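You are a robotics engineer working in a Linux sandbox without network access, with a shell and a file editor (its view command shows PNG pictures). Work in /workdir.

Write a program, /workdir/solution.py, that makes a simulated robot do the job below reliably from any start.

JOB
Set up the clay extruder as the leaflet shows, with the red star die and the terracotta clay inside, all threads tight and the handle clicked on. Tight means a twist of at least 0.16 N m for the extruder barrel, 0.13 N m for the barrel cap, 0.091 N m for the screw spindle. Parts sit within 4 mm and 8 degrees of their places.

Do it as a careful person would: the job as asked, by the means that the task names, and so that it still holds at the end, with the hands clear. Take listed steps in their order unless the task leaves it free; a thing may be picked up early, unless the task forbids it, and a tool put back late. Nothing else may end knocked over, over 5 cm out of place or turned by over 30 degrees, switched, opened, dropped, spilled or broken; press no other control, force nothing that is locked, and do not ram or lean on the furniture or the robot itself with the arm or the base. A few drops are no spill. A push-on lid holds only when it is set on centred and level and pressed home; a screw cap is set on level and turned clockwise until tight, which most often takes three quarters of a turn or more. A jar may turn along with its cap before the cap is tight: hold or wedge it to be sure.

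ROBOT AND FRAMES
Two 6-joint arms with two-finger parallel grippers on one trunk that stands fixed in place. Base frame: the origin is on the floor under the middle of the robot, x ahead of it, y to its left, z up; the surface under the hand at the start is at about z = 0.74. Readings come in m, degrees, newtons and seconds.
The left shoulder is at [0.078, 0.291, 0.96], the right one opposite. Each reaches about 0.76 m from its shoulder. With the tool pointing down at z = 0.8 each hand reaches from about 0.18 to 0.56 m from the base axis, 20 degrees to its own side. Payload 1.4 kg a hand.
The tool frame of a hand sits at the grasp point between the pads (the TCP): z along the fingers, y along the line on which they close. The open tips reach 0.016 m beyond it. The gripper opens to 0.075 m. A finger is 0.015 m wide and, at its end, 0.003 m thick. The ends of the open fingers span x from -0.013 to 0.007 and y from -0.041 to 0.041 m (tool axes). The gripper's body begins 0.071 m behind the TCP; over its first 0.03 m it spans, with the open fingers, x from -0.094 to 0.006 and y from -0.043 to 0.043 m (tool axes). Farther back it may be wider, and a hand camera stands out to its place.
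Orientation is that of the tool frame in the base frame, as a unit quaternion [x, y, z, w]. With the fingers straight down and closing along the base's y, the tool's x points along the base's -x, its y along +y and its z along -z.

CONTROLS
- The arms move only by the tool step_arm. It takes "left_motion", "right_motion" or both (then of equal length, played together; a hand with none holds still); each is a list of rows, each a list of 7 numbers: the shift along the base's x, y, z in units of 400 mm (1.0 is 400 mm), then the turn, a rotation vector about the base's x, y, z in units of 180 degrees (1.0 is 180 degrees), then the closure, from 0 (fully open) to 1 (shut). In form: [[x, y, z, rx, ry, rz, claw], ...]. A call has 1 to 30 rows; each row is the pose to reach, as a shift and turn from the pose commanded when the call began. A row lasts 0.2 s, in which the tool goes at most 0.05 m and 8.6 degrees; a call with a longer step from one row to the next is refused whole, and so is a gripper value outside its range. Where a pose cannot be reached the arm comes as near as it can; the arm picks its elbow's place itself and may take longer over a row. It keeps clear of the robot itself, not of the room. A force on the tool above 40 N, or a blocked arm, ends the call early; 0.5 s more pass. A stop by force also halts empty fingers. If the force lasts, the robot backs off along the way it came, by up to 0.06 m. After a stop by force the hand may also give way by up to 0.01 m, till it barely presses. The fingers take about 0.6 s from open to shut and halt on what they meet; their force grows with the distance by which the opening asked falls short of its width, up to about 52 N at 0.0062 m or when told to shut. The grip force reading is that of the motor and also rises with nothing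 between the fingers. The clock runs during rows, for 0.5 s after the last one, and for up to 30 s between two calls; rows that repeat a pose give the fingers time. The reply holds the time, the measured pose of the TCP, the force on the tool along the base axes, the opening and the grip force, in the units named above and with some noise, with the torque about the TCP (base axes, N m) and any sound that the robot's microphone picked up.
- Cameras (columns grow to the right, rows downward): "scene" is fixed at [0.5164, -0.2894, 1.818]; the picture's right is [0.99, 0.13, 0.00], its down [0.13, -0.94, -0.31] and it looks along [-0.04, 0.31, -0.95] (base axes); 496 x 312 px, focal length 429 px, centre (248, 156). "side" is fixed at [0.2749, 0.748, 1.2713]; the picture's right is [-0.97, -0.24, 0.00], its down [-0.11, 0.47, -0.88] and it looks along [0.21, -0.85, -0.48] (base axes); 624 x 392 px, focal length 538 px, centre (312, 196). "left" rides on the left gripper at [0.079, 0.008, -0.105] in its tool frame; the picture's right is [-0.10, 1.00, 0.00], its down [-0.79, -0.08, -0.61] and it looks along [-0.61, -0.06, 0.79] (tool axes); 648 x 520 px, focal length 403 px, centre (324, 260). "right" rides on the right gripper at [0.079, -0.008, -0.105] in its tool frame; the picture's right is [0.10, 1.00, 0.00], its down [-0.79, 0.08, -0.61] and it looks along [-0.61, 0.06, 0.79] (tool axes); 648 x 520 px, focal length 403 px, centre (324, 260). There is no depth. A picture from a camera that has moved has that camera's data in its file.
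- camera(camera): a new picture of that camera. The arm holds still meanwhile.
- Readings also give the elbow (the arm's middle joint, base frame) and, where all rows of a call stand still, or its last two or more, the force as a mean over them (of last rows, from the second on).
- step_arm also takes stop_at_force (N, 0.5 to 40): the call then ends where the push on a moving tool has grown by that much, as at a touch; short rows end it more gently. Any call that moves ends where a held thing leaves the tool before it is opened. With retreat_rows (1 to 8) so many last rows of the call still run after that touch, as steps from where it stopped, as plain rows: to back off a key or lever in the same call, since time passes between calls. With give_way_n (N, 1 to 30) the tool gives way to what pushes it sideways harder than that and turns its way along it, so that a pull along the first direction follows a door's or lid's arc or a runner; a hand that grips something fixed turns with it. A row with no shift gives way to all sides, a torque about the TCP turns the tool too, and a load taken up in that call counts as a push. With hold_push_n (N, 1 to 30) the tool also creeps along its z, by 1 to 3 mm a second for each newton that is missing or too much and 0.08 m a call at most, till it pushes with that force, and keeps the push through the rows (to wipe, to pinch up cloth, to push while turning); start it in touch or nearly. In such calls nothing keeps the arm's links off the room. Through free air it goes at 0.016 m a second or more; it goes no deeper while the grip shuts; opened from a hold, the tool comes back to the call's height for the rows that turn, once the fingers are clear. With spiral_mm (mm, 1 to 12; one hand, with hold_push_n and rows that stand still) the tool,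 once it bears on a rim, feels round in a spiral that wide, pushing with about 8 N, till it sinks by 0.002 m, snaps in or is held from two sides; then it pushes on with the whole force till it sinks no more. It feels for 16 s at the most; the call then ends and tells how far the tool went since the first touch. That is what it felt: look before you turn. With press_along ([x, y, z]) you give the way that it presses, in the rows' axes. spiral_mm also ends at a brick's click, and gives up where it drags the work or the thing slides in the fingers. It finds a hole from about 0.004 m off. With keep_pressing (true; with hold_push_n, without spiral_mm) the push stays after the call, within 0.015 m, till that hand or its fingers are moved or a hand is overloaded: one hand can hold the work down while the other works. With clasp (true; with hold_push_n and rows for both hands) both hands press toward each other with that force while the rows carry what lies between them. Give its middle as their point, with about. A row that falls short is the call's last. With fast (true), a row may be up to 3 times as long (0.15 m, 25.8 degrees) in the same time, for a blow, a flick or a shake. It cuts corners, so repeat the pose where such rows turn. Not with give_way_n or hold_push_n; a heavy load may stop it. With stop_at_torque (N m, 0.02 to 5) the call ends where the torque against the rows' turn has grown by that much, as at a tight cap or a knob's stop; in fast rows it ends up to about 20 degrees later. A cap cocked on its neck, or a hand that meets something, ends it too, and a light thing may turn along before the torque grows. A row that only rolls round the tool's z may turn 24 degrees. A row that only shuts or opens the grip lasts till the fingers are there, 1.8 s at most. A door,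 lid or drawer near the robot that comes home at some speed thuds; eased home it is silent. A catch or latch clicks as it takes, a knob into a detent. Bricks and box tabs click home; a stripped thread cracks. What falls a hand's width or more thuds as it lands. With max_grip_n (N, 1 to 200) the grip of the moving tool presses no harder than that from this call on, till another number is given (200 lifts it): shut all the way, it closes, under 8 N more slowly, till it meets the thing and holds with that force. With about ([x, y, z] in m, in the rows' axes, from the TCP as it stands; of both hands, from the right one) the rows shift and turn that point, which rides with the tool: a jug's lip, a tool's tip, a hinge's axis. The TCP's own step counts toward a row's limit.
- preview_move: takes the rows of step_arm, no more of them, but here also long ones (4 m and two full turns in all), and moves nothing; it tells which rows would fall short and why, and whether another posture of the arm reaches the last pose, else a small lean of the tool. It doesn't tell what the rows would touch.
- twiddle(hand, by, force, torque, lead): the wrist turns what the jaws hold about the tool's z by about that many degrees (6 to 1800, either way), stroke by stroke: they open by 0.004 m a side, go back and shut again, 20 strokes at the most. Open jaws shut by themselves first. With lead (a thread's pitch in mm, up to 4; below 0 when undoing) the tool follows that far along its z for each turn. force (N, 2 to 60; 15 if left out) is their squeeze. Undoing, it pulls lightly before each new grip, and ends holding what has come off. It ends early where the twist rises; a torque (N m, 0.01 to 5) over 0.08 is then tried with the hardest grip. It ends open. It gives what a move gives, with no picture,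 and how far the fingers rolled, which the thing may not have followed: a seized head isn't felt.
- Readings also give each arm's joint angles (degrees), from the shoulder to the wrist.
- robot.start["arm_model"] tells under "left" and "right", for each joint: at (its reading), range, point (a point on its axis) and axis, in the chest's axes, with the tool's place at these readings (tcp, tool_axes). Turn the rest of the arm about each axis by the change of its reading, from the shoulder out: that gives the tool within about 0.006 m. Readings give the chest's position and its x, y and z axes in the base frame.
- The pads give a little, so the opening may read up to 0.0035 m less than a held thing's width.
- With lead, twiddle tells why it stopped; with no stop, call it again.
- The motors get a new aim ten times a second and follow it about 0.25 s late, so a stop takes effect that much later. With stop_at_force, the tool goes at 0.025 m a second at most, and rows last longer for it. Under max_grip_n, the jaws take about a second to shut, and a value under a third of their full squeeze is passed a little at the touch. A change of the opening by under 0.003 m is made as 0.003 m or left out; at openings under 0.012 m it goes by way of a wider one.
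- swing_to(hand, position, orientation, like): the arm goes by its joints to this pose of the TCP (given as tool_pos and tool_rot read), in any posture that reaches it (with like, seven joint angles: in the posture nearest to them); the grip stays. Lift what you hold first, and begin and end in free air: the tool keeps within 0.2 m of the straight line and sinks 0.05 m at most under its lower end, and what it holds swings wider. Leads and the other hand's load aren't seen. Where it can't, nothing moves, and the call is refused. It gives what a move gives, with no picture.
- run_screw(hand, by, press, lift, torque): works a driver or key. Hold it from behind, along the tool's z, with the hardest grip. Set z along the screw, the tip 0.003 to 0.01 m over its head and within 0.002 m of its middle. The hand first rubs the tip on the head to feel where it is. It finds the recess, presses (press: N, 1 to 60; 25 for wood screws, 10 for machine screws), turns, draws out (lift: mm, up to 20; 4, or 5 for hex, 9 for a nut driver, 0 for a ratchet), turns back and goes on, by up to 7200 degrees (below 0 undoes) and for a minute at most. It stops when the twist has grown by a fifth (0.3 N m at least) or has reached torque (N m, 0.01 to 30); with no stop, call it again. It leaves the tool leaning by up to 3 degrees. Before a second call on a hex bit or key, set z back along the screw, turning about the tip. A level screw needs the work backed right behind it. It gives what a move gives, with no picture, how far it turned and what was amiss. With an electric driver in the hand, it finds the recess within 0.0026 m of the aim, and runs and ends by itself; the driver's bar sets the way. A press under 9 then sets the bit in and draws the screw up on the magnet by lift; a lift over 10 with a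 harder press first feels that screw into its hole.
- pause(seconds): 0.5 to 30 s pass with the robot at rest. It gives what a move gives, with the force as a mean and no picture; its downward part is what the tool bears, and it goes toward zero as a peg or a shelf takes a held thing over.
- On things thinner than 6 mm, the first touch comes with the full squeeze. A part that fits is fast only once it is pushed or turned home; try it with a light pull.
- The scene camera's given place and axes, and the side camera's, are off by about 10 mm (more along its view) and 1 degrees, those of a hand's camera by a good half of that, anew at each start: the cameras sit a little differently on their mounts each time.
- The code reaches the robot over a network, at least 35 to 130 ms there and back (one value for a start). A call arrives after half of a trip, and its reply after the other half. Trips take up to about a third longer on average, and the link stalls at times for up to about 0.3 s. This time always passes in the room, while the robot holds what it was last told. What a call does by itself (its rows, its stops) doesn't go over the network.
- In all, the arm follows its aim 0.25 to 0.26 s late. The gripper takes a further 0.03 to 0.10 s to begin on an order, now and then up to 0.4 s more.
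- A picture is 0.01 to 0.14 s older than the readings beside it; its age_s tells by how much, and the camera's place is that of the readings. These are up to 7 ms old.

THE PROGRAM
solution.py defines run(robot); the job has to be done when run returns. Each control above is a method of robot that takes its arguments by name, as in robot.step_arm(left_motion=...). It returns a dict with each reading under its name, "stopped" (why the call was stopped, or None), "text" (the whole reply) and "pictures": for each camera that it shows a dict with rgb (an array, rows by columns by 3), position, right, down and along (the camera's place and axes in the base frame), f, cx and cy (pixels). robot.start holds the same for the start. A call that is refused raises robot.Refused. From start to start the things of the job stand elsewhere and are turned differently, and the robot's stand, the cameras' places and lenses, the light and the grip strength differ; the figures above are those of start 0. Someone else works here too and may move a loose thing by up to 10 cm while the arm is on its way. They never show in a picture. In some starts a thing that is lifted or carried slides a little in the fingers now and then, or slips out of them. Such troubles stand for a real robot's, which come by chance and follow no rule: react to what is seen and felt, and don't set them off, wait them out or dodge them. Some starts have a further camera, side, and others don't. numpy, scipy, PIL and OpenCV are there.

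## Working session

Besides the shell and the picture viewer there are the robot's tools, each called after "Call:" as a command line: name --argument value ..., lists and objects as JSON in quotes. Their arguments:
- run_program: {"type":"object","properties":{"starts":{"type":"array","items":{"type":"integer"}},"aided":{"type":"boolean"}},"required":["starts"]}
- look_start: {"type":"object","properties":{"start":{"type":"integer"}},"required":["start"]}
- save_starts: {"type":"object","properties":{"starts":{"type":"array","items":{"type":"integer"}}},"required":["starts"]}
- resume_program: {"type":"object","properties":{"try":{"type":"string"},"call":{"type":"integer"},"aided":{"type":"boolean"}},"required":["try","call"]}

Start 0 reads:
t: 0.0
left_tool_pos: [0.2995, 0.154, 0.9641]
left_tool_rot: [0.005, 1.0, 0.004, 0.007]
left_force: [-0.4, -0.5, 0.0]
left_moment: [0.02, 0.0, -0.01]
left_finger_gap: 0.075
left_gripper_force: 0.0
left_joint angles: [27.7, 9.8, 0.0, 97.3, 72.3, 90.8, 27.1]
left_elbow: [0.118, 0.27, 1.22]
right_tool_pos: [0.2689, -0.4592, 0.9611]
right_tool_rot: [0.004, 1.0, -0.002, -0.002]
right_force: [0.7, 0.2, 0.0]
right_moment: [0.02, 0.01, 0.02]
right_finger_gap: 0.075
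right_gripper_force: 0.0
right_joint angles: [-32.1, 6.1, 0.0, 102.5, 71.5, 90.3, -31.5]
right_elbow: [0.1012, -0.326, 1.222]
chest position: [0.0001, 0.0, 0.96]
chest axes: [[1.0, 0.0, 0.0], [0.0, 1.0, 0.0], [0.0, 0.0, 1.0]]
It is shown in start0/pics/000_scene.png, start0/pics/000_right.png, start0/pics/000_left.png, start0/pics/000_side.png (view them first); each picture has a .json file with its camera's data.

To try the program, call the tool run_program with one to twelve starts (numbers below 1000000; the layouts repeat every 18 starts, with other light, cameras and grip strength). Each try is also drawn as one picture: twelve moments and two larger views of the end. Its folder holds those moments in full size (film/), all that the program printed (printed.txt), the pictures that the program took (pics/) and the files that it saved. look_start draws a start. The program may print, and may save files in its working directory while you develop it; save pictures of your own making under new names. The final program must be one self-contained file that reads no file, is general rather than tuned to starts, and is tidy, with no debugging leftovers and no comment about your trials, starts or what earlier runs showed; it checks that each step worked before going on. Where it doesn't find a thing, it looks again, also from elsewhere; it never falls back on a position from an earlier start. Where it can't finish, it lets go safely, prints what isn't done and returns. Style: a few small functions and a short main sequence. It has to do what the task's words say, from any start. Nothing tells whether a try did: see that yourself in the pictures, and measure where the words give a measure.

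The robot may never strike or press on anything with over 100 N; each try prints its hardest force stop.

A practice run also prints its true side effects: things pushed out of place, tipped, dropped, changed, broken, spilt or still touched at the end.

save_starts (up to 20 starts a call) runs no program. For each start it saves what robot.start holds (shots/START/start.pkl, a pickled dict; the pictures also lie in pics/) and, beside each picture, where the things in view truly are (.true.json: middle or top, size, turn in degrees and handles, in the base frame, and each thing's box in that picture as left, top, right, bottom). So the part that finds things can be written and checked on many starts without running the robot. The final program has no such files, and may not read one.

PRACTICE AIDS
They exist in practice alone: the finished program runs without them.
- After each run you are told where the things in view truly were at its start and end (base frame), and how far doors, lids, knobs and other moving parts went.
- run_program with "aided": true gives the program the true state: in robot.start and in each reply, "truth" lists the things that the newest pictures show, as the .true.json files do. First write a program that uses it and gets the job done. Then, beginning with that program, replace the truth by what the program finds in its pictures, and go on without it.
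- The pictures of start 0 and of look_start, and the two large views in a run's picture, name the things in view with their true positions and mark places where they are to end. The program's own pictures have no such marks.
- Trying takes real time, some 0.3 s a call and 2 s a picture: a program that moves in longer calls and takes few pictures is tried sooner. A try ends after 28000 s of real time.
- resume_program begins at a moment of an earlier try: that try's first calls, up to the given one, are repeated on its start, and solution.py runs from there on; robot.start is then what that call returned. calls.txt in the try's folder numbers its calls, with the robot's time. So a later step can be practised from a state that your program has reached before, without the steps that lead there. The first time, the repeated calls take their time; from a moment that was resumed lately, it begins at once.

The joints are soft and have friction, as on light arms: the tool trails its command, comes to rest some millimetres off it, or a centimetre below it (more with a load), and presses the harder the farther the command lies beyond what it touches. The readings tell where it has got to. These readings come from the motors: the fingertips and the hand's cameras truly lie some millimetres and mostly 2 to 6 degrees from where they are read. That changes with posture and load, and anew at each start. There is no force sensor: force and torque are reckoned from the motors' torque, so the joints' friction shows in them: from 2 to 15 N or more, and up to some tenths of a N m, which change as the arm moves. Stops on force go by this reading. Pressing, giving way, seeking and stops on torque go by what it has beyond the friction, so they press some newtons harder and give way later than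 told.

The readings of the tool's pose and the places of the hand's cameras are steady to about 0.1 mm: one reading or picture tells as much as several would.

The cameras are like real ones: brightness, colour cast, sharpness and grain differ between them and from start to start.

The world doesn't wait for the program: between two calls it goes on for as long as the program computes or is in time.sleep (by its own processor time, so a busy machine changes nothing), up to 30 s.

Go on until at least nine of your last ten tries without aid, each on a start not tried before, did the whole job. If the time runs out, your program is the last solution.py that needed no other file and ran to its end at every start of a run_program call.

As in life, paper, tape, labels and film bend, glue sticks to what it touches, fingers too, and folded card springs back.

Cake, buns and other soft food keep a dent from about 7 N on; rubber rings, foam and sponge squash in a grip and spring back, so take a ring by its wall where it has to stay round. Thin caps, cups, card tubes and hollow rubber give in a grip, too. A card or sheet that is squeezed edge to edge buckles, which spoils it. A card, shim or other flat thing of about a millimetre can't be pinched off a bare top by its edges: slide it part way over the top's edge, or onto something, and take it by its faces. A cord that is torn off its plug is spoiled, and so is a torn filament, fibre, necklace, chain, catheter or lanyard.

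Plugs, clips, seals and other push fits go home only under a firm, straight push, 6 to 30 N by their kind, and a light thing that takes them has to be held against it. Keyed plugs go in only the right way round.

```bash
cd /workdir; ls -laR . | head -50; cat start0/pics/*.json; nproc; free -g; python3 -c "import sys,numpy,scipy,cv2,PIL; print(sys.version, numpy.__version__, scipy.__version__, cv2.__version__, PIL.__version__)"
```

```text
.:
total 16
drwxr-xr-x  4 agent agent 4096 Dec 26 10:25 .
drwxr-xr-x 22 root  root  4096 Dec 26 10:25 ..
drwxr-xr-x  2 agent agent 4096 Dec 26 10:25 pics
drwxr-xr-x  3 agent agent 4096 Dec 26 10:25 start0

./pics:
total 8
drwxr-xr-x 2 agent agent 4096 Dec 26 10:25 .
drwxr-xr-x 4 agent agent 4096 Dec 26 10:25 ..

./start0:
total 12
drwxr-xr-x 3 agent agent 4096 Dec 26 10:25 .
drwxr-xr-x 4 agent agent 4096 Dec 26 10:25 ..
drwxr-xr-x 2 agent agent 4096 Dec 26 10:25 pics

./start0/pics:
total 1388
drwxr-xr-x 2 agent agent   4096 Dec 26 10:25 .
drwxr-xr-x 3 agent agent   4096 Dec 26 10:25 ..
-rw-r--r-- 1 agent agent    198 Jan  1  1970 000_left.json
-rw-r--r-- 1 agent agent 392153 Jan  1  1970 000_left.png
-rw-r--r-- 1 agent agent    196 Jan  1  1970 000_right.json
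-rw-r--r-- 1 agent agent 373157 Jan  1  1970 000_right.png
-rw-r--r-- 1 agent agent    195 Jan  1  1970 000_scene.json
-rw-r--r-- 1 agent agent 235702 Jan  1  1970 000_scene.png
-rw-r--r-- 1 agent agent    198 Jan  1  1970 000_side.json
-rw-r--r-- 1 agent agent 387097 Jan  1  1970 000_side.png
{"position": [0.2187, 0.162, 1.0682], "right": [0.1073, 0.9942, 0.0094], "down": [0.7772, -0.0897, 0.6229], "along": [0.6201, -0.0596, -0.7822], "f": 403.1, "cx": 324.0, "cy": 260.0, "age_s": 0.043}{"position": [0.19, -0.465, 1.0658], "right": [-0.0892, 0.996, -0.0033], "down": [0.7899, 0.0728, 0.6091], "along": [0.6069, 0.0517, -0.7932], "f": 403.1, "cx": 324.0, "cy": 260.0, "age_s": 0.029}{"position": [0.5164, -0.2894, 1.818], "right": [0.991, 0.1341, 0.0], "down": [0.1275, -0.942, -0.3105], "along": [-0.0416, 0.3077, -0.9506], "f": 428.6, "cx": 248.0, "cy": 156.0, "age_s": 0.099}{"position": [0.2749, 0.748, 1.2713], "right": [-0.9718, -0.2357, 0.0], "down": [-0.1132, 0.4669, -0.8771], "along": [0.2067, -0.8523, -0.4804], "f": 538.5, "cx": 312.0, "cy": 196.0, "age_s": 0.066}2
               total        used        free      shared  buff/cache   available
Mem:               3           0           3           0           0           3
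Swap:              0           0           0
3.13.15 (main, Aug  5 2026, 12:25:43) [GCC 15.3.0] 2.3.5 1.16.1 4.12.0 12.3.0
```

View /workdir/start0/pics/000_scene.png

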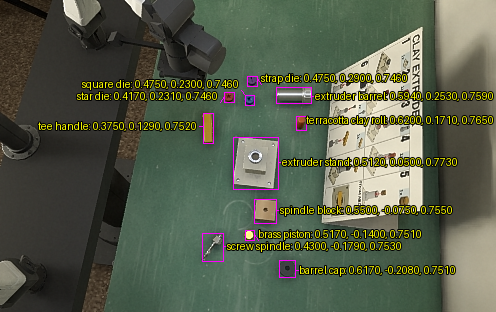

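View /workdir/start0/pics/000_right.png

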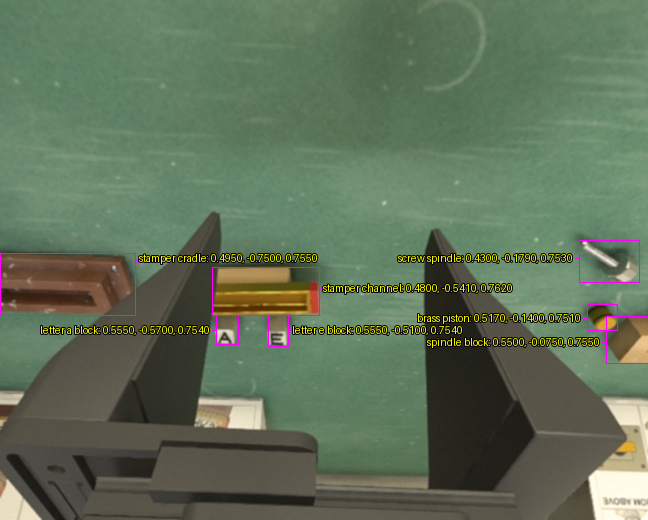

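View /workdir/start0/pics/000_left.png

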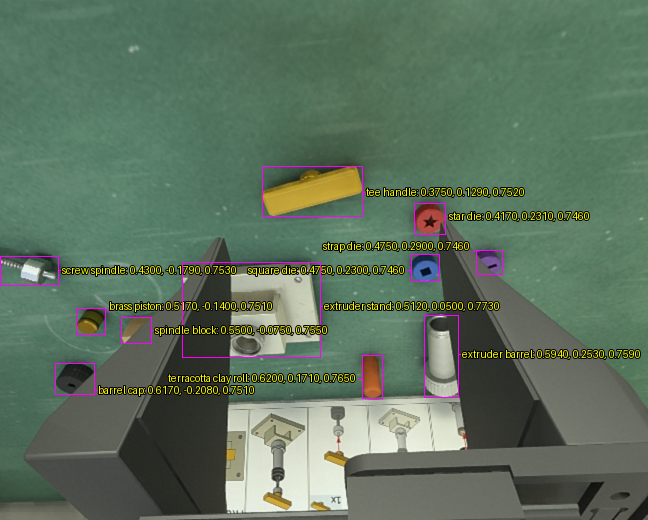

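View /workdir/start0/pics/000_side.png

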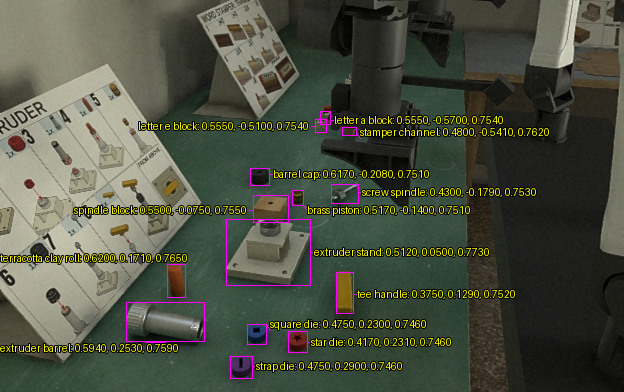

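Call:
save_starts --starts '[0,1,2,3,4,5,6,7,8,9,10,11,12,13,14,15,16,17]'

```text
shots/0: start.pkl, pics/000_scene.true.json, pics/000_right.true.json, pics/000_left.true.json, pics/000_side.true.json
shots/1: start.pkl, pics/000_scene.true.json, pics/000_right.true.json, pics/000_left.true.json, pics/000_side.true.json
shots/2: start.pkl, pics/000_scene.true.json, pics/000_right.true.json, pics/000_left.true.json, pics/000_side.true.json
shots/3: start.pkl, pics/000_scene.true.json, pics/000_right.true.json, pics/000_left.true.json, pics/000_side.true.json
shots/4: start.pkl, pics/000_scene.true.json, pics/000_right.true.json, pics/000_left.true.json, pics/000_side.true.json
shots/5: start.pkl, pics/000_scene.true.json, pics/000_right.true.json, pics/000_left.true.json, pics/000_side.true.json
shots/6: start.pkl, pics/000_scene.true.json, pics/000_right.true.json, pics/000_left.true.json, pics/000_side.true.json
shots/7: start.pkl, pics/000_scene.true.json, pics/000_right.true.json, pics/000_left.true.json, pics/000_side.true.json
shots/8: start.pkl, pics/000_scene.true.json, pics/000_right.true.json, pics/000_left.true.json, pics/000_side.true.json
shots/9: start.pkl, pics/000_scene.true.json, pics/000_right.true.json, pics/000_left.true.json, pics/000_side.true.json
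shots/10: start.pkl, pics/000_scene.true.json, pics/000_right.true.json, pics/000_left.true.json, pics/000_side.true.json
shots/11: start.pkl, pics/000_scene.true.json, pics/000_right.true.json, pics/000_left.true.json, pics/000_side.true.json
shots/12: start.pkl, pics/000_scene.true.json, pics/000_right.true.json, pics/000_left.true.json, pics/000_side.true.json
shots/13: start.pkl, pics/000_scene.true.json, pics/000_right.true.json, pics/000_left.true.json, pics/000_side.true.json
shots/14: start.pkl, pics/000_scene.true.json, pics/000_right.true.json, pics/000_left.true.json, pics/000_side.true.json
shots/15: start.pkl, pics/000_scene.true.json, pics/000_right.true.json, pics/000_left.true.json, pics/000_side.true.json
shots/16: start.pkl, pics/000_scene.true.json, pics/000_right.true.json, pics/000_left.true.json, pics/000_side.true.json
shots/17: start.pkl, pics/000_scene.true.json, pics/000_right.true.json, pics/000_left.true.json, pics/000_side.true.json
```

```bash
cd /workdir; ls -R shots/0 shots/1; cat shots/0/pics/000_scene.true.json; echo; python3 -c "
import pickle
s=pickle.load(open('shots/0/start.pkl','rb'))
for k,v in s.items():
    if k=='pictures':
        for c,p in v.items(): print(c,{a:(b if a!='rgb' else b.shape) for a,b in p.items()})
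    else: print(k,':',v)
"
```

```text
shots/0:
pics
start.pkl

shots/0/pics:
000_left.json
000_left.png
000_left.true.json
000_right.json
000_right.png
000_right.true.json
000_scene.json
000_scene.png
000_scene.true.json
000_side.json
000_side.png
000_side.true.json

shots/1:
pics
start.pkl

shots/1/pics:
000_left.json
000_left.png
000_left.true.json
000_right.json
000_right.png
000_right.true.json
000_scene.json
000_scene.png
000_scene.true.json
000_side.json
000_side.png
000_side.true.json
{"time_s": 0.0, "things": [{"name": "star die", "centre": [0.417, 0.231, 0.746], "size": [0.026, 0.025, 0.013], "yaw": 12.0, "tilt": 0, "foot_top_z": [0.74, 0.753], "box": [224, 92, 234, 102]}, {"name": "terracotta clay roll", "centre": [0.62, 0.171, 0.765], "size": [0.02, 0.02, 0.05], "yaw": -174.0, "tilt": 0, "foot_top_z": [0.74, 0.79], "box": [296, 116, 306, 130]}, {"name": "brass piston", "centre": [0.517, -0.14, 0.751], "size": [0.022, 0.021, 0.022], "yaw": -46.0, "tilt": 0, "foot_top_z": [0.74, 0.762], "box": [245, 230, 254, 240]}, {"name": "extruder barrel", "centre": [0.594, 0.253, 0.759], "size": [0.043, 0.043, 0.095], "yaw": -176.0, "tilt": 95, "foot_top_z": [0.733, 0.785], "box": [276, 87, 311, 103]}, {"name": "barrel cap", "centre": [0.617, -0.208, 0.751], "size": [0.039, 0.039, 0.022], "yaw": -57.0, "tilt": 0, "foot_top_z": [0.74, 0.762], "box": [279, 260, 295, 277]}, {"name": "screw spindle", "centre": [0.43, -0.179, 0.753], "size": [0.027, 0.027, 0.079], "yaw": -119.0, "tilt": 90, "foot_top_z": [0.74, 0.767], "box": [202, 233, 223, 261]}, {"name": "tee handle", "centre": [0.375, 0.129, 0.752], "size": [0.084, 0.023, 0.024], "yaw": 101.0, "tilt": 0, "foot_top_z": [0.74, 0.764], "box": [203, 113, 213, 143]}, {"name": "square die", "centre": [0.475, 0.23, 0.746], "size":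 [0.026, 0.025, 0.013], "yaw": -70.0, "tilt": 0, "foot_top_z": [0.74, 0.753], "box": [245, 95, 254, 105]}, {"name": "stamper channel", "centre": [0.48, -0.541, 0.762], "size": [0.154, 0.033, 0.044], "yaw": -86.0, "tilt": 0, "foot_top_z": [0.74, 0.784]}, {"name": "strap die", "centre": [0.475, 0.29, 0.746], "size": [0.026, 0.025, 0.013], "yaw": -70.0, "tilt": 0, "foot_top_z": [0.74, 0.753], "box": [247, 76, 257, 86]}, {"name": "extruder stand", "centre": [0.512, 0.05, 0.773], "size": [0.13, 0.105, 0.066], "yaw": -90.0, "tilt": 0, "foot_top_z": [0.74, 0.806], "box": [233, 137, 278, 189]}, {"name": "letter e block", "centre": [0.555, -0.51, 0.754], "size": [0.02, 0.024, 0.028], "yaw": -90.0, "tilt": 0, "foot_top_z": [0.74, 0.769]}, {"name": "letter a block", "centre": [0.555, -0.57, 0.754], "size": [0.02, 0.024, 0.028], "yaw": 86.0, "tilt": 0, "foot_top_z": [0.74, 0.768]}, {"name": "spindle block", "centre": [0.55, -0.075, 0.755], "size": [0.05, 0.05, 0.03], "yaw": -90.0, "tilt": 0, "foot_top_z": [0.74, 0.77], "box": [254, 199, 276, 223]}, {"name": "stamper cradle", "centre": [0.495, -0.75, 0.755], "size": [0.164, 0.072, 0.03], "yaw": -90.0, "tilt": 0, "foot_top_z": [0.74, 0.77]}]}
stopped : None
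text : t: 0.0
left_tool_pos: [0.2995, 0.154, 0.9641]
left_tool_rot: [0.005, 1.0, 0.004, 0.007]
left_force: [-0.4, -0.5, 0.0]
left_moment: [0.02, 0.0, -0.01]
left_finger_gap: 0.075
left_gripper_force: 0.0
left_joint angles: [27.7, 9.8, 0.0, 97.3, 72.3, 90.8, 27.1]
left_elbow: [0.118, 0.27, 1.22]
right_tool_pos: [0.2689, -0.4592, 0.9611]
right_tool_rot: [0.004, 1.0, -0.002, -0.002]
right_force: [0.7, 0.2, 0.0]
right_moment: [0.02, 0.01, 0.02]
right_finger_gap: 0.075
right_gripper_force: 0.0
right_joint angles: [-32.1, 6.1, 0.0, 102.5, 71.5, 90.3, -31.5]
right_elbow: [0.1012, -0.326, 1.222]
chest position: [0.0001, 0.0, 0.96]
chest axes: [[1.0, 0.0, 0.0], [0.0, 1.0, 0.0], [0.0, 0.0, 1.0]]
t : 0.0
left_tool_pos : [0.2995, 0.154, 0.9641]
left_tool_rot : [0.005, 1.0, 0.004, 0.007]
left_force : [-0.4, -0.5, 0.0]
left_moment : [0.02, 0.0, -0.01]
left_finger_gap : 0.075
left_gripper_force : 0.0
left_joint angles : [27.7, 9.8, 0.0, 97.3, 72.3, 90.8, 27.1]
left_elbow : [0.118, 0.27, 1.22]
right_tool_pos : [0.2689, -0.4592, 0.9611]
right_tool_rot : [0.004, 1.0, -0.002, -0.002]
right_force : [0.7, 0.2, 0.0]
right_moment : [0.02, 0.01, 0.02]
right_finger_gap : 0.075
right_gripper_force : 0.0
right_joint angles : [-32.1, 6.1, 0.0, 102.5, 71.5, 90.3, -31.5]
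right_elbow : [0.1012, -0.326, 1.222]
chest position : [0.0001, 0.0, 0.96]
chest axes : [[1.0, 0.0, 0.0], [0.0, 1.0, 0.0], [0.0, 0.0, 1.0]]
scene {'position': array([ 0.5164, -0.2894,  1.818 ]), 'right': array([0.991 , 0.1341, 0.    ]), 'down': array([ 0.1275, -0.942 , -0.3105]), 'along': array([-0.0416,  0.3077, -0.9506]), 'f': 428.6, 'cx': 248.0, 'cy': 156.0, 'age_s': 0.099, 'rgb': (312, 496, 3)}
right {'position': array([ 0.19  , -0.465 ,  1.0658]), 'right': array([-0.0892,  0.996 , -0.0033]), 'down': array([0.7899, 0.0728, 0.6091]), 'along': array([ 0.6069,  0.0517, -0.7932]), 'f': 403.1, 'cx': 324.0, 'cy': 260.0, 'age_s': 0.029, 'rgb': (520, 648, 3)}
left {'position': array([0.2187, 0.162 , 1.0682]), 'right': array([0.1073, 0.9942, 0.0094]), 'down': array([ 0.7772, -0.0897,  0.6229]), 'along': array([ 0.6201, -0.0596, -0.7822]), 'f': 403.1, 'cx': 324.0, 'cy': 260.0, 'age_s': 0.043, 'rgb': (520, 648, 3)}
side {'position': array([0.2749, 0.748 , 1.2713]), 'right': array([-0.9718, -0.2357,  0.    ]), 'down': array([-0.1132,  0.4669, -0.8771]), 'along': array([ 0.2067, -0.8523, -0.4804]), 'f': 538.5, 'cx': 312.0, 'cy': 196.0, 'age_s': 0.066, 'rgb': (392, 624, 3)}
arm_model : {'left': {'at': [27.74, 9.85, 0.0, 97.32, 72.35, 90.81, 27.1], 'range': [[-148.0, 173.0], [-88.0, 118.0], [0.0, 0.0], [2.0, 175.0], [-88.0, 88.0], [2.0, 178.0], [-118.0, 118.0]], 'point': [[0.06, 0.3, -0.0409], [0.0777, 0.2907, 0.0], [0.0777, 0.2907, 0.0], [0.1177, 0.2697, 0.2601], [0.3405, 0.1525, 0.2451], [0.376, 0.1338, 0.1714], [0.3416, 0.1525, 0.1358]], 'axis': [[0.0, 0.0, -1.0], [0.4654, 0.8851, 0.0], [0.0, 0.0, 0.0], [0.4654, 0.8851, 0.0], [0.4654, 0.8851, 0.0], [0.8851, -0.4654, 0.0084], [-0.014, -0.0086, 0.9999]], 'slides': [False, False, False, False, False, False, False], 'tcp': [0.2994,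 0.1541, 0.0042], 'tool_axes': [[-0.9998, 0.011, -0.0139], [0.0109, 0.9999, 0.0088], [0.014, 0.0086, -0.9999]]}, 'right': {'at': [-32.07, 6.13, 0.0, 102.48, 71.51, 90.28, -31.54], 'range': [[-148.0, 173.0], [-88.0, 118.0], [0.0, 0.0], [2.0, 175.0], [-88.0, 88.0], [2.0, 178.0], [-118.0, 118.0]], 'point': [[0.06, -0.3, -0.0409], [0.077, -0.3106, 0.0], [0.077, -0.3106, 0.0], [0.1009, -0.3256, 0.2625], [0.3138, -0.459, 0.2412], [0.3472, -0.4799, 0.1671], [0.3135, -0.4591, 0.1319]], 'axis': [[0.0, 0.0, 1.0], [0.531, 0.8474, 0.0], [0.0, 0.0, 0.0], [0.531, 0.8474, 0.0], [0.531, 0.8474, 0.0], [-0.8474, 0.531, 0.0021], [-0.0044, -0.003, -1.0]], 'slides': [False, False, False, False, False, False, False], 'tcp': [0.269, -0.4591, 0.0011], 'tool_axes': [[-0.9999, 0.0093, 0.0043], [0.0093, 1.0, -0.0031], [-0.0044, -0.003, -1.0]]}}
```

```bash
cd /workdir; mkdir -p v; cat > mont.py <<'E'
import sys, numpy as np
from PIL import Image, ImageDraw
def mont(files, out, cols, scale=1.0, crop=None, labels=None):
    ims=[Image.open(f).convert('RGB') if isinstance(f,str) else Image.fromarray(f) for f in files]
    if crop: ims=[i.crop(crop) for i in ims]
    ims=[i.resize((int(i.width*scale),int(i.height*scale)),Image.LANCZOS) for i in ims]
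    w=max(i.width for i in ims);h=max(i.height for i in ims)
    rows=(len(ims)+cols-1)//cols
    M=Image.new('RGB',(w*cols,h*rows))
    d=ImageDraw.Draw(M)
    for k,i in enumerate(ims):
        M.paste(i,((k%cols)*w,(k//cols)*h))
        lab = labels[k] if labels else (files[k][-30:] if isinstance(files[k],str) else str(k))
        d.text(((k%cols)*w+3,(k//cols)*h+3),lab,fill=(255,255,0))
    M.save(out)
E
python3 -c "
from mont import *
mont([f'shots/{i}/pics/000_scene.png' for i in range(9)],'v/a.png',3)
mont([f'shots/{i}/pics/000_scene.png' for i in range(9,18)],'v/b.png',3)
mont(['shots/0/pics/000_scene.png'],'v/c.png',1,5,(300,10,450,240))
"
python3 - <<'E'
import json,pickle
for i in range(18):
    t=json.load(open(f'/workdir/shots/{i}/pics/000_scene.true.json'))
    s=pickle.load(open(f'/workdir/shots/{i}/start.pkl','rb'))
    print(i, list(s['pictures']), s['left_tool_pos'], s['right_tool_pos'], s['chest position'], s['pictures']['scene']['position'])
    print('   '+'; '.join(f"{x['name']} {x['centre']} {x['yaw']:.0f}/{x['tilt']}" for x in t['things']))
E
```

```text
0 ['scene', 'right', 'left', 'side'] [0.2995, 0.154, 0.9641] [0.2689, -0.4592, 0.9611] [0.0001, 0.0, 0.96] [ 0.5164 -0.2894  1.818 ]
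   star die [0.417, 0.231, 0.746] 12/0; terracotta clay roll [0.62, 0.171, 0.765] -174/0; brass piston [0.517, -0.14, 0.751] -46/0; extruder barrel [0.594, 0.253, 0.759] -176/95; barrel cap [0.617, -0.208, 0.751] -57/0; screw spindle [0.43, -0.179, 0.753] -119/90; tee handle [0.375, 0.129, 0.752] 101/0; square die [0.475, 0.23, 0.746] -70/0; stamper channel [0.48, -0.541, 0.762] -86/0; strap die [0.475, 0.29, 0.746] -70/0; extruder stand [0.512, 0.05, 0.773] -90/0; letter e block [0.555, -0.51, 0.754] -90/0; letter a block [0.555, -0.57, 0.754] 86/0; spindle block [0.55, -0.075, 0.755] -90/0; stamper cradle [0.495, -0.75, 0.755] -90/0
1 ['scene', 'right', 'left', 'side'] [0.3014, 0.1438, 0.995] [0.2651, -0.4595, 0.9853] [-0.0001, 0.0001, 0.96] [0.2677 0.0716 1.8072]
   star die [0.502, -0.171, 0.746] -18/0; terracotta clay roll [0.679, 0.133, 0.765] 135/0; brass piston [0.582, 0.215, 0.751] 153/0; extruder barrel [0.481, 0.344, 0.759] 159/95; barrel cap [0.516, -0.096, 0.751] 166/0; screw spindle [0.68, -0.121, 0.753] -149/90; tee handle [0.45, 0.037, 0.752] 65/0; square die [0.525, 0.23, 0.746] -70/0; stamper channel [0.53, -0.541, 0.762] -86/0; strap die [0.525, 0.29, 0.746] -70/0; extruder stand [0.562, 0.05, 0.773] -90/0; letter e block [0.605, -0.51, 0.754] -90/0; letter a block [0.605, -0.57, 0.754] 86/0; spindle block [0.6, -0.075, 0.755] -90/0
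2 ['scene', 'right', 'left', 'side'] [0.2986, 0.2595, 0.9621] [0.2641, -0.0622, 0.9631] [0.0001, 0.0, 0.96] [0.3924 0.3756 1.6839]
   star die [0.484, 0.381, 0.746] 152/0; terracotta clay roll [0.382, 0.273, 0.765] -44/0; brass piston [0.721, 0.172, 0.751] -42/0; extruder barrel [0.629, 0.367, 0.759] 42/95; barrel cap [0.679, -0.062, 0.751] -166/0; screw spindle [0.447, 0.151, 0.753] 173/90; tee handle [0.447, 0.038, 0.752] -56/0; extruder stand [0.512, 0.25, 0.773] -90/0; square die [0.475, 0.43, 0.746] -70/0; spindle block [0.55, 0.125, 0.755] -90/0; strap die [0.475, 0.49, 0.746] -70/0; stamper channel [0.48, -0.341, 0.762] -86/0; letter e block [0.555, -0.31, 0.754] -90/0
3 ['scene', 'right', 'left', 'side'] [0.2631, 0.4605, 1.0112] [0.3459, -0.186, 0.963] [-0.0001, 0.0, 0.96] [0.2545 0.0391 1.7161]
   star die [0.448, 0.016, 0.746] -137/0; terracotta clay roll [0.639, 0.371, 0.765] 42/0; brass piston [0.668, -0.069, 0.751] -170/0; extruder barrel [0.366, 0.218, 0.759] 157/95; barrel cap [0.593, -0.054, 0.751] 162/0; screw spindle [0.544, 0.302, 0.753] 62/90; tee handle [0.395, -0.067, 0.752] -132/0; strap die [0.475, 0.39, 0.746] -70/0; stamper channel [0.48, -0.441, 0.762] -86/0; spindle block [0.55, 0.025, 0.755] -90/0; square die [0.475, 0.33, 0.746] -70/0; letter e block [0.555, -0.41, 0.754] -90/0; letter a block [0.555, -0.47, 0.754] 86/0; extruder stand [0.512, 0.15, 0.773] -90/0
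4 ['scene', 'right', 'left', 'side'] [0.269, 0.4577, 0.9833] [0.3404, -0.1986, 0.9634] [-0.0001, 0.0001, 0.96] [0.294  0.1589 1.7708]
   star die [0.4, 0.062, 0.746] -131/0; terracotta clay roll [0.634, 0.176, 0.765] 84/0; brass piston [0.469, 0.174, 0.751] 15/0; extruder barrel [0.555, 0.219, 0.759] 63/95; barrel cap [0.373, -0.211, 0.751] 73/0; screw spindle [0.609, -0.045, 0.753] -29/90; tee handle [0.497, -0.151, 0.752] -179/0; spindle block [0.55, -0.075, 0.755] -90/0; strap die [0.475, 0.29, 0.746] -70/0; extruder stand [0.512, 0.05, 0.773] -90/0; square die [0.475, 0.23, 0.746] -70/0; stamper channel [0.48, -0.541, 0.762] -86/0; letter e block [0.555, -0.51, 0.754] -90/0
5 ['scene', 'right', 'left', 'side'] [0.3559, 0.3221, 0.9626] [0.2641, -0.059, 1.0] [-0.0, -0.0, 0.9602] [0.1849 0.2791 1.7487]
   star die [0.582, 0.206, 0.746] -100/0; terracotta clay roll [0.345, 0.219, 0.765] -43/0; brass piston [0.4, 0.113, 0.751] -89/0; extruder barrel [0.414, 0.429, 0.759] 157/95; barrel cap [0.373, -0.005, 0.751] 1/0; screw spindle [0.337, 0.098, 0.753] 85/90; tee handle [0.635, -0.003, 0.752] -29/0; extruder stand [0.462, 0.3, 0.773] -90/0; square die [0.425, 0.48, 0.746] -70/0; spindle block [0.5, 0.175, 0.755] -90/0; strap die [0.425, 0.54, 0.746] -70/0; stamper channel [0.43, -0.291, 0.762] -86/0; letter e block [0.505, -0.26, 0.754] -90/0; letter a block [0.505, -0.32, 0.754] 86/0; extruder leaflet [0.767, 0.311, 0.873] -107/0
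6 ['scene', 'right', 'left', 'side'] [0.2416, 0.4841, 0.9965] [0.3086, -0.1213, 0.963] [0.0001, 0.0, 0.9598] [0.4839 0.2176 1.7863]
   star die [0.412, 0.103, 0.746] 171/0; terracotta clay roll [0.619, -0.051, 0.765] 127/0; brass piston [0.664, 0.012, 0.751] 144/0; extruder barrel [0.476, 0.205, 0.759] -35/95; barrel cap [0.345, 0.164, 0.751] 82/0; screw spindle [0.569, 0.246, 0.753] 72/90; tee handle [0.44, -0.108, 0.752] -50/0; spindle block [0.55, -0.025, 0.755] -90/0; extruder stand [0.512, 0.1, 0.773] -90/0; strap die [0.475, 0.34, 0.746] -70/0; square die [0.475, 0.28, 0.746] -70/0
7 ['scene', 'right', 'left', 'side'] [0.2599, 0.4679, 0.9626] [0.2655, -0.4565, 1.0192] [-0.0001, 0.0002, 0.9598] [ 0.2236 -0.0485  1.8355]
   star die [0.506, 0.229, 0.746] 148/0; terracotta clay roll [0.693, 0.074, 0.765] 82/0; brass piston [0.418, -0.065, 0.751] -179/0; extruder barrel [0.307, 0.204, 0.759] 22/95; barrel cap [0.491, -0.119, 0.751] 16/0; screw spindle [0.681, 0.159, 0.753] -31/90; tee handle [0.658, -0.081, 0.752] 18/0; strap die [0.475, 0.34, 0.746] -70/0; stamper channel [0.48, -0.491, 0.762] -86/0; square die [0.475, 0.28, 0.746] -70/0; letter e block [0.555, -0.46, 0.754] -90/0; letter a block [0.555, -0.52, 0.754] 86/0; stamper cradle [0.495, -0.7, 0.755] -90/0
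8 ['scene', 'right', 'left', 'side'] [0.3141, 0.3905, 1.0234] [0.3115, -0.3638, 0.9603] [-0.0001, 0.0, 0.96] [ 0.2741 -0.1318  1.7798]
   star die [0.629, 0.277, 0.746] -128/0; terracotta clay roll [0.346, 0.474, 0.765] 73/0; brass piston [0.476, 0.454, 0.751] -164/0; extruder barrel [0.286, 0.316, 0.759] -114/95; barrel cap [0.448, 0.073, 0.751] 119/0; screw spindle [0.588, 0.167, 0.753] -178/90; tee handle [0.615, 0.101, 0.752] 150/0; stamper channel [0.43, -0.291, 0.762] -86/0; stamper cradle [0.445, -0.5, 0.755] -90/0; letter a block [0.505, -0.32, 0.754] 86/0; letter e block [0.505, -0.26, 0.754] -90/0; square die [0.425, 0.48, 0.746] -70/0; extruder stand [0.462, 0.3, 0.773] -90/0; strap die [0.425, 0.54, 0.746] -70/0; spindle block [0.5, 0.175, 0.755] -90/0
9 ['scene', 'right', 'left', 'side'] [0.2653, 0.4568, 0.9596] [0.302, -0.1402, 0.9629] [-0.0, 0.0001, 0.9599] [0.2572 0.034  1.7424]
   star die [0.456, -0.044, 0.746] -68/0; terracotta clay roll [0.459, 0.288, 0.765] 24/0; brass piston [0.54, -0.111, 0.751] -128/0; extruder barrel [0.633, 0.314, 0.759] -30/95; barrel cap [0.438, 0.068, 0.751] -115/0; screw spindle [0.687, 0.167, 0.753] 103/90; tee handle [0.387, -0.087, 0.752] 127/0; strap die [0.525, 0.34, 0.746] -70/0; square die [0.525, 0.28, 0.746] -70/0; spindle block [0.6, -0.025, 0.755] -90/0; extruder stand [0.562, 0.1, 0.773] -90/0
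10 ['scene', 'right', 'left', 'side'] [0.3451, 0.1967, 0.9638] [0.2977, -0.1486, 0.9632] [0.0, -0.0002, 0.9601] [0.0194 0.1062 2.079 ]
   star die [0.484, 0.04, 0.746] -62/0; terracotta clay roll [0.658, 0.133, 0.765] -138/0; brass piston [0.288, 0.004, 0.751] 136/0; extruder barrel [0.6, 0.449, 0.759] 24/95; barrel cap [0.654, -0.004, 0.751] -69/0; screw spindle [0.333, 0.104, 0.753] 77/90; tee handle [0.403, -0.116, 0.752] 160/0; extruder stand [0.512, 0.15, 0.773] -90/0; square die [0.475, 0.33, 0.746] -70/0; strap die [0.475, 0.39, 0.746] -70/0; spindle block [0.55, 0.025, 0.755] -90/0; stamper channel [0.48, -0.441, 0.762] -86/0; letter e block [0.555, -0.41, 0.754] -90/0
11 ['scene', 'right', 'left', 'side'] [0.2382, 0.4935, 0.9591] [0.2641, -0.0808, 1.0132] [0.0, 0.0, 0.9599] [0.2947 0.303  1.7274]
   star die [0.355, 0.317, 0.746] -32/0; terracotta clay roll [0.559, 0.391, 0.765] 45/0; brass piston [0.383, -0.007, 0.751] 109/0; extruder barrel [0.595, 0.278, 0.759] -57/95; barrel cap [0.478, 0.04, 0.751] 20/0; screw spindle [0.375, 0.184, 0.753] 3/90; tee handle [0.494, -0.176, 0.752] -37/0; strap die [0.475, 0.39, 0.746] -70/0; square die [0.475, 0.33, 0.746] -70/0; spindle block [0.55, 0.025, 0.755] -90/0; extruder stand [0.512, 0.15, 0.773] -90/0
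12 ['scene', 'right', 'left', 'side'] [0.3343, 0.2147, 0.9879] [0.2683, -0.072, 1.021] [-0.0, -0.0002, 0.9599] [0.3263 0.1145 1.7223]
   star die [0.568, 0.277, 0.746] -87/0; terracotta clay roll [0.341, 0.234, 0.765] -147/0; brass piston [0.417, 0.134, 0.751] -76/0; extruder barrel [0.616, 0.379, 0.759] 115/95; barrel cap [0.425, 0.025, 0.751] -99/0; screw spindle [0.639, 0.141, 0.753] 87/90; tee handle [0.603, -0.076, 0.752] -60/0; extruder stand [0.512, 0.15, 0.773] -90/0; square die [0.475, 0.33, 0.746] -70/0; strap die [0.475, 0.39, 0.746] -70/0; spindle block [0.55, 0.025, 0.755] -90/0
13 ['scene', 'right', 'left', 'side'] [0.3284, 0.217, 0.9632] [0.2851, -0.4215, 0.9966] [-0.0, -0.0001, 0.9601] [ 0.2286 -0.2621  1.8149]
   star die [0.365, 0.055, 0.746] -6/0; terracotta clay roll [0.602, 0.138, 0.765] 121/0; brass piston [0.44, 0.257, 0.751] 122/0; extruder barrel [0.368, 0.225, 0.759] 77/95; barrel cap [0.606, -0.095, 0.751] 174/0; screw spindle [0.488, -0.052, 0.753] -87/90; tee handle [0.701, 0.127, 0.752] -66/0; square die [0.475, 0.33, 0.746] -70/0; extruder stand [0.512, 0.15, 0.773] -90/0; stamper channel [0.48, -0.441, 0.762] -86/0; strap die [0.475, 0.39, 0.746] -70/0; spindle block [0.55, 0.025, 0.755] -90/0; letter e block [0.555, -0.41, 0.754] -90/0; letter a block [0.555, -0.47, 0.754] 86/0; stamper cradle [0.495, -0.65, 0.755] -90/0
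14 ['scene', 'right', 'left', 'side'] [0.313, 0.2428, 0.9627] [0.3187, -0.0921, 0.9636] [-0.0001, -0.0, 0.96] [ 0.3005 -0.1124  1.7666]
   star die [0.371, 0.181, 0.746] -100/0; terracotta clay roll [0.559, 0.253, 0.765] 137/0; brass piston [0.653, -0.034, 0.751] 116/0; extruder barrel [0.606, 0.425, 0.759] -74/95; barrel cap [0.336, 0.075, 0.751] 142/0; screw spindle [0.464, -0.177, 0.753] -142/90; tee handle [0.417, 0.082, 0.752] -70/0; square die [0.475, 0.33, 0.746] -70/0; extruder stand [0.512, 0.15, 0.773] -90/0; strap die [0.475, 0.39, 0.746] -70/0; spindle block [0.55, 0.025, 0.755] -90/0; stamper channel [0.48, -0.441, 0.762] -86/0; letter e block [0.555, -0.41, 0.754] -90/0
15 ['scene', 'right', 'left', 'side'] [0.2062, 0.5199, 0.9603] [0.2668, -0.04, 0.9638] [0.0001, 0.0, 0.9602] [0.1438 0.2748 1.7058]
   star die [0.544, 0.413, 0.746] 64/0; terracotta clay roll [0.604, 0.492, 0.765] -12/0; brass piston [0.61, 0.17, 0.751] -99/0; extruder barrel [0.358, 0.285, 0.759] 96/95; barrel cap [0.403, 0.088, 0.751] 116/0; screw spindle [0.375, 0.38, 0.753] 23/90; tee handle [0.669, -0.073, 0.752] -117/0; strap die [0.475, 0.49, 0.746] -70/0; square die [0.475, 0.43, 0.746] -70/0; spindle block [0.55, 0.125, 0.755] -90/0; stamper channel [0.48, -0.341, 0.762] -86/0; extruder stand [0.512, 0.25, 0.773] -90/0; letter e block [0.555, -0.31, 0.754] -90/0
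16 ['scene', 'right', 'left', 'side'] [0.3036, 0.1332, 0.9638] [0.3025, -0.1358, 0.9624] [-0.0, -0.0001, 0.9601] [0.0403 0.7581 1.4171]
   star die [0.347, 0.157, 0.746] -37/0; terracotta clay roll [0.548, 0.186, 0.765] -104/0; brass piston [0.62, -0.165, 0.751] 90/0; extruder barrel [0.46, 0.372, 0.759] 37/95; barrel cap [0.686, -0.133, 0.751] 162/0; screw spindle [0.359, -0.002, 0.753] -130/90; tee handle [0.293, -0.118, 0.752] 33/0; square die [0.475, 0.23, 0.746] -70/0; extruder stand [0.512, 0.05, 0.773] -90/0; strap die [0.475, 0.29, 0.746] -70/0; spindle block [0.55, -0.075, 0.755] -90/0; extruder leaflet [0.718, 0.159, 0.873] -91/0
17 ['scene', 'right', 'left', 'side'] [0.3442, 0.1919, 0.9628] [0.3157, -0.1014, 0.963] [-0.0001, 0.0002, 0.9601] [ 0.4934 -0.3517  2.0403]
   star die [0.393, 0.163, 0.746] -112/0; terracotta clay roll [0.325, 0.252, 0.765] 35/0; brass piston [0.39, -0.022, 0.751] -6/0; extruder barrel [0.623, 0.299, 0.759] 3/95; barrel cap [0.34, 0.108, 0.751] 170/0; screw spindle [0.662, 0.097, 0.753] -25/90; tee handle [0.441, -0.144, 0.752] 157/0; square die [0.475, 0.28, 0.746] -70/0; extruder stand [0.512, 0.1, 0.773] -90/0; strap die [0.475, 0.34, 0.746] -70/0; spindle block [0.55, -0.025, 0.755] -90/0
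```

View /workdir/v/a.png

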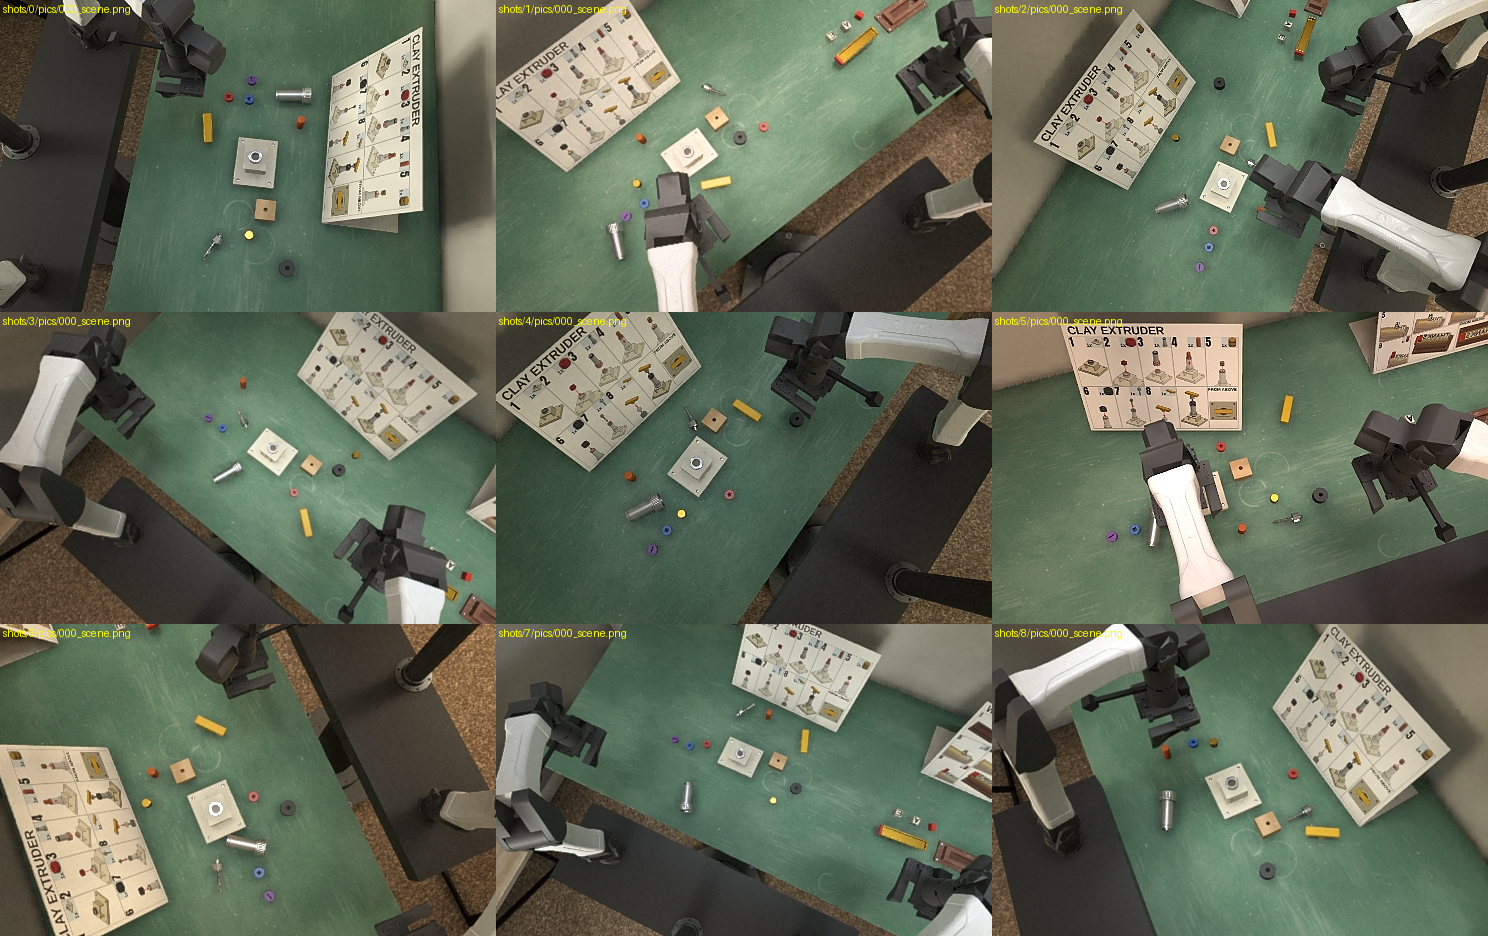

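View /workdir/v/b.png

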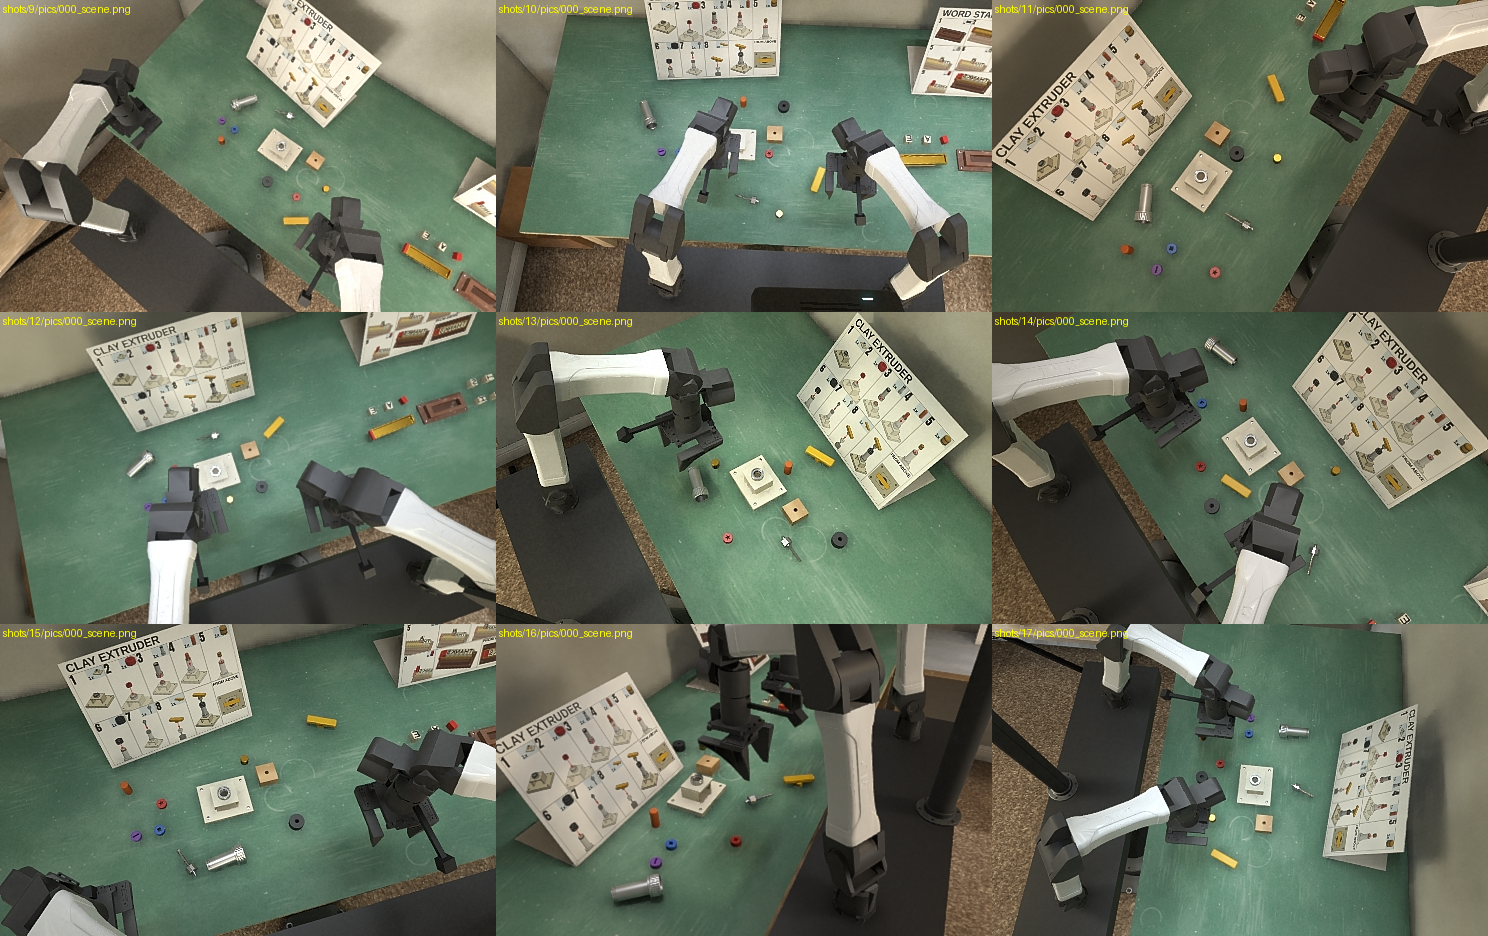

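```bash
cd /workdir; cat > lib0.py <<'E'
import numpy as np, pickle, math
from scipy.spatial.transform import Rotation as Rot
from PIL import Image
DOWN = Rot.from_quat([0,1,0,0])
def down(yaw=0, pitch=0):
    return Rot.from_euler('z',yaw,degrees=True)*Rot.from_euler('y',-pitch,degrees=True)*DOWN
class Arm:
    def __init__(s, robot, hand):
        s.r=robot; s.h=hand; s.last=robot.start; s.claw=0
    def pos(s): return np.array(s.last[s.h+'_tool_pos'])
    def rot(s): return Rot.from_quat(s.last[s.h+'_tool_rot'])
    def rows(s, rows, **k):
        s.last=s.r.step_arm(**{s.h+'_motion':rows},**k); return s.last
    def shift(s, d, rv=(0,0,0), claw=None, step=0.03, **k):
        d=np.array(d,float); rv=np.array(rv,float)
        if claw is not None: s.claw=claw
        n=max(1,int(math.ceil(max(np.linalg.norm(d)/step,np.degrees(np.linalg.norm(rv))/7))))
        while n>0:
            m=min(n,30); f=m/n
            rows=[[*(d*f*i/m/0.4),*(rv*f*i/m/math.pi),s.claw] for i in range(1,m+1)]
            s.rows([[float(x) for x in r] for r in rows],**k)
            d=d*(1-f); rv=rv*(1-f); n-=m
            if s.last['stopped']: print('stopped',s.last['stopped']); break
        return s.last
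    def go(s,p,R=None,**k):
        R=R if R is not None else s.rot()
        return s.shift(np.array(p)-s.pos(),(R*s.rot().inv()).as_rotvec(),**k)
E
cat lib0.py > solution.py; cat >> solution.py <<'E'
def run(robot):
    L=Arm(robot,'left')
    L.go([0.40,0.15,1.0],down(0,20)); print(L.last['text']); print(L.last.keys(), list(L.last['pictures']))
    r=robot.camera(camera='left'); print(r['text'], r.keys())
    for p,pitch in [([0.52,0.2,0.98],50),([0.58,0.25,0.98],75),([0.58,0.15,0.98],75),([0.58,0.05,0.98],75),([0.56,0.25,0.91],75),([0.56,0.15,0.91],75),([0.56,0.05,0.91],75)]:
        L.go(p,down(0,pitch)); print(L.last['text'])
        robot.camera(camera='left')
E
```

```text
(no output)
```

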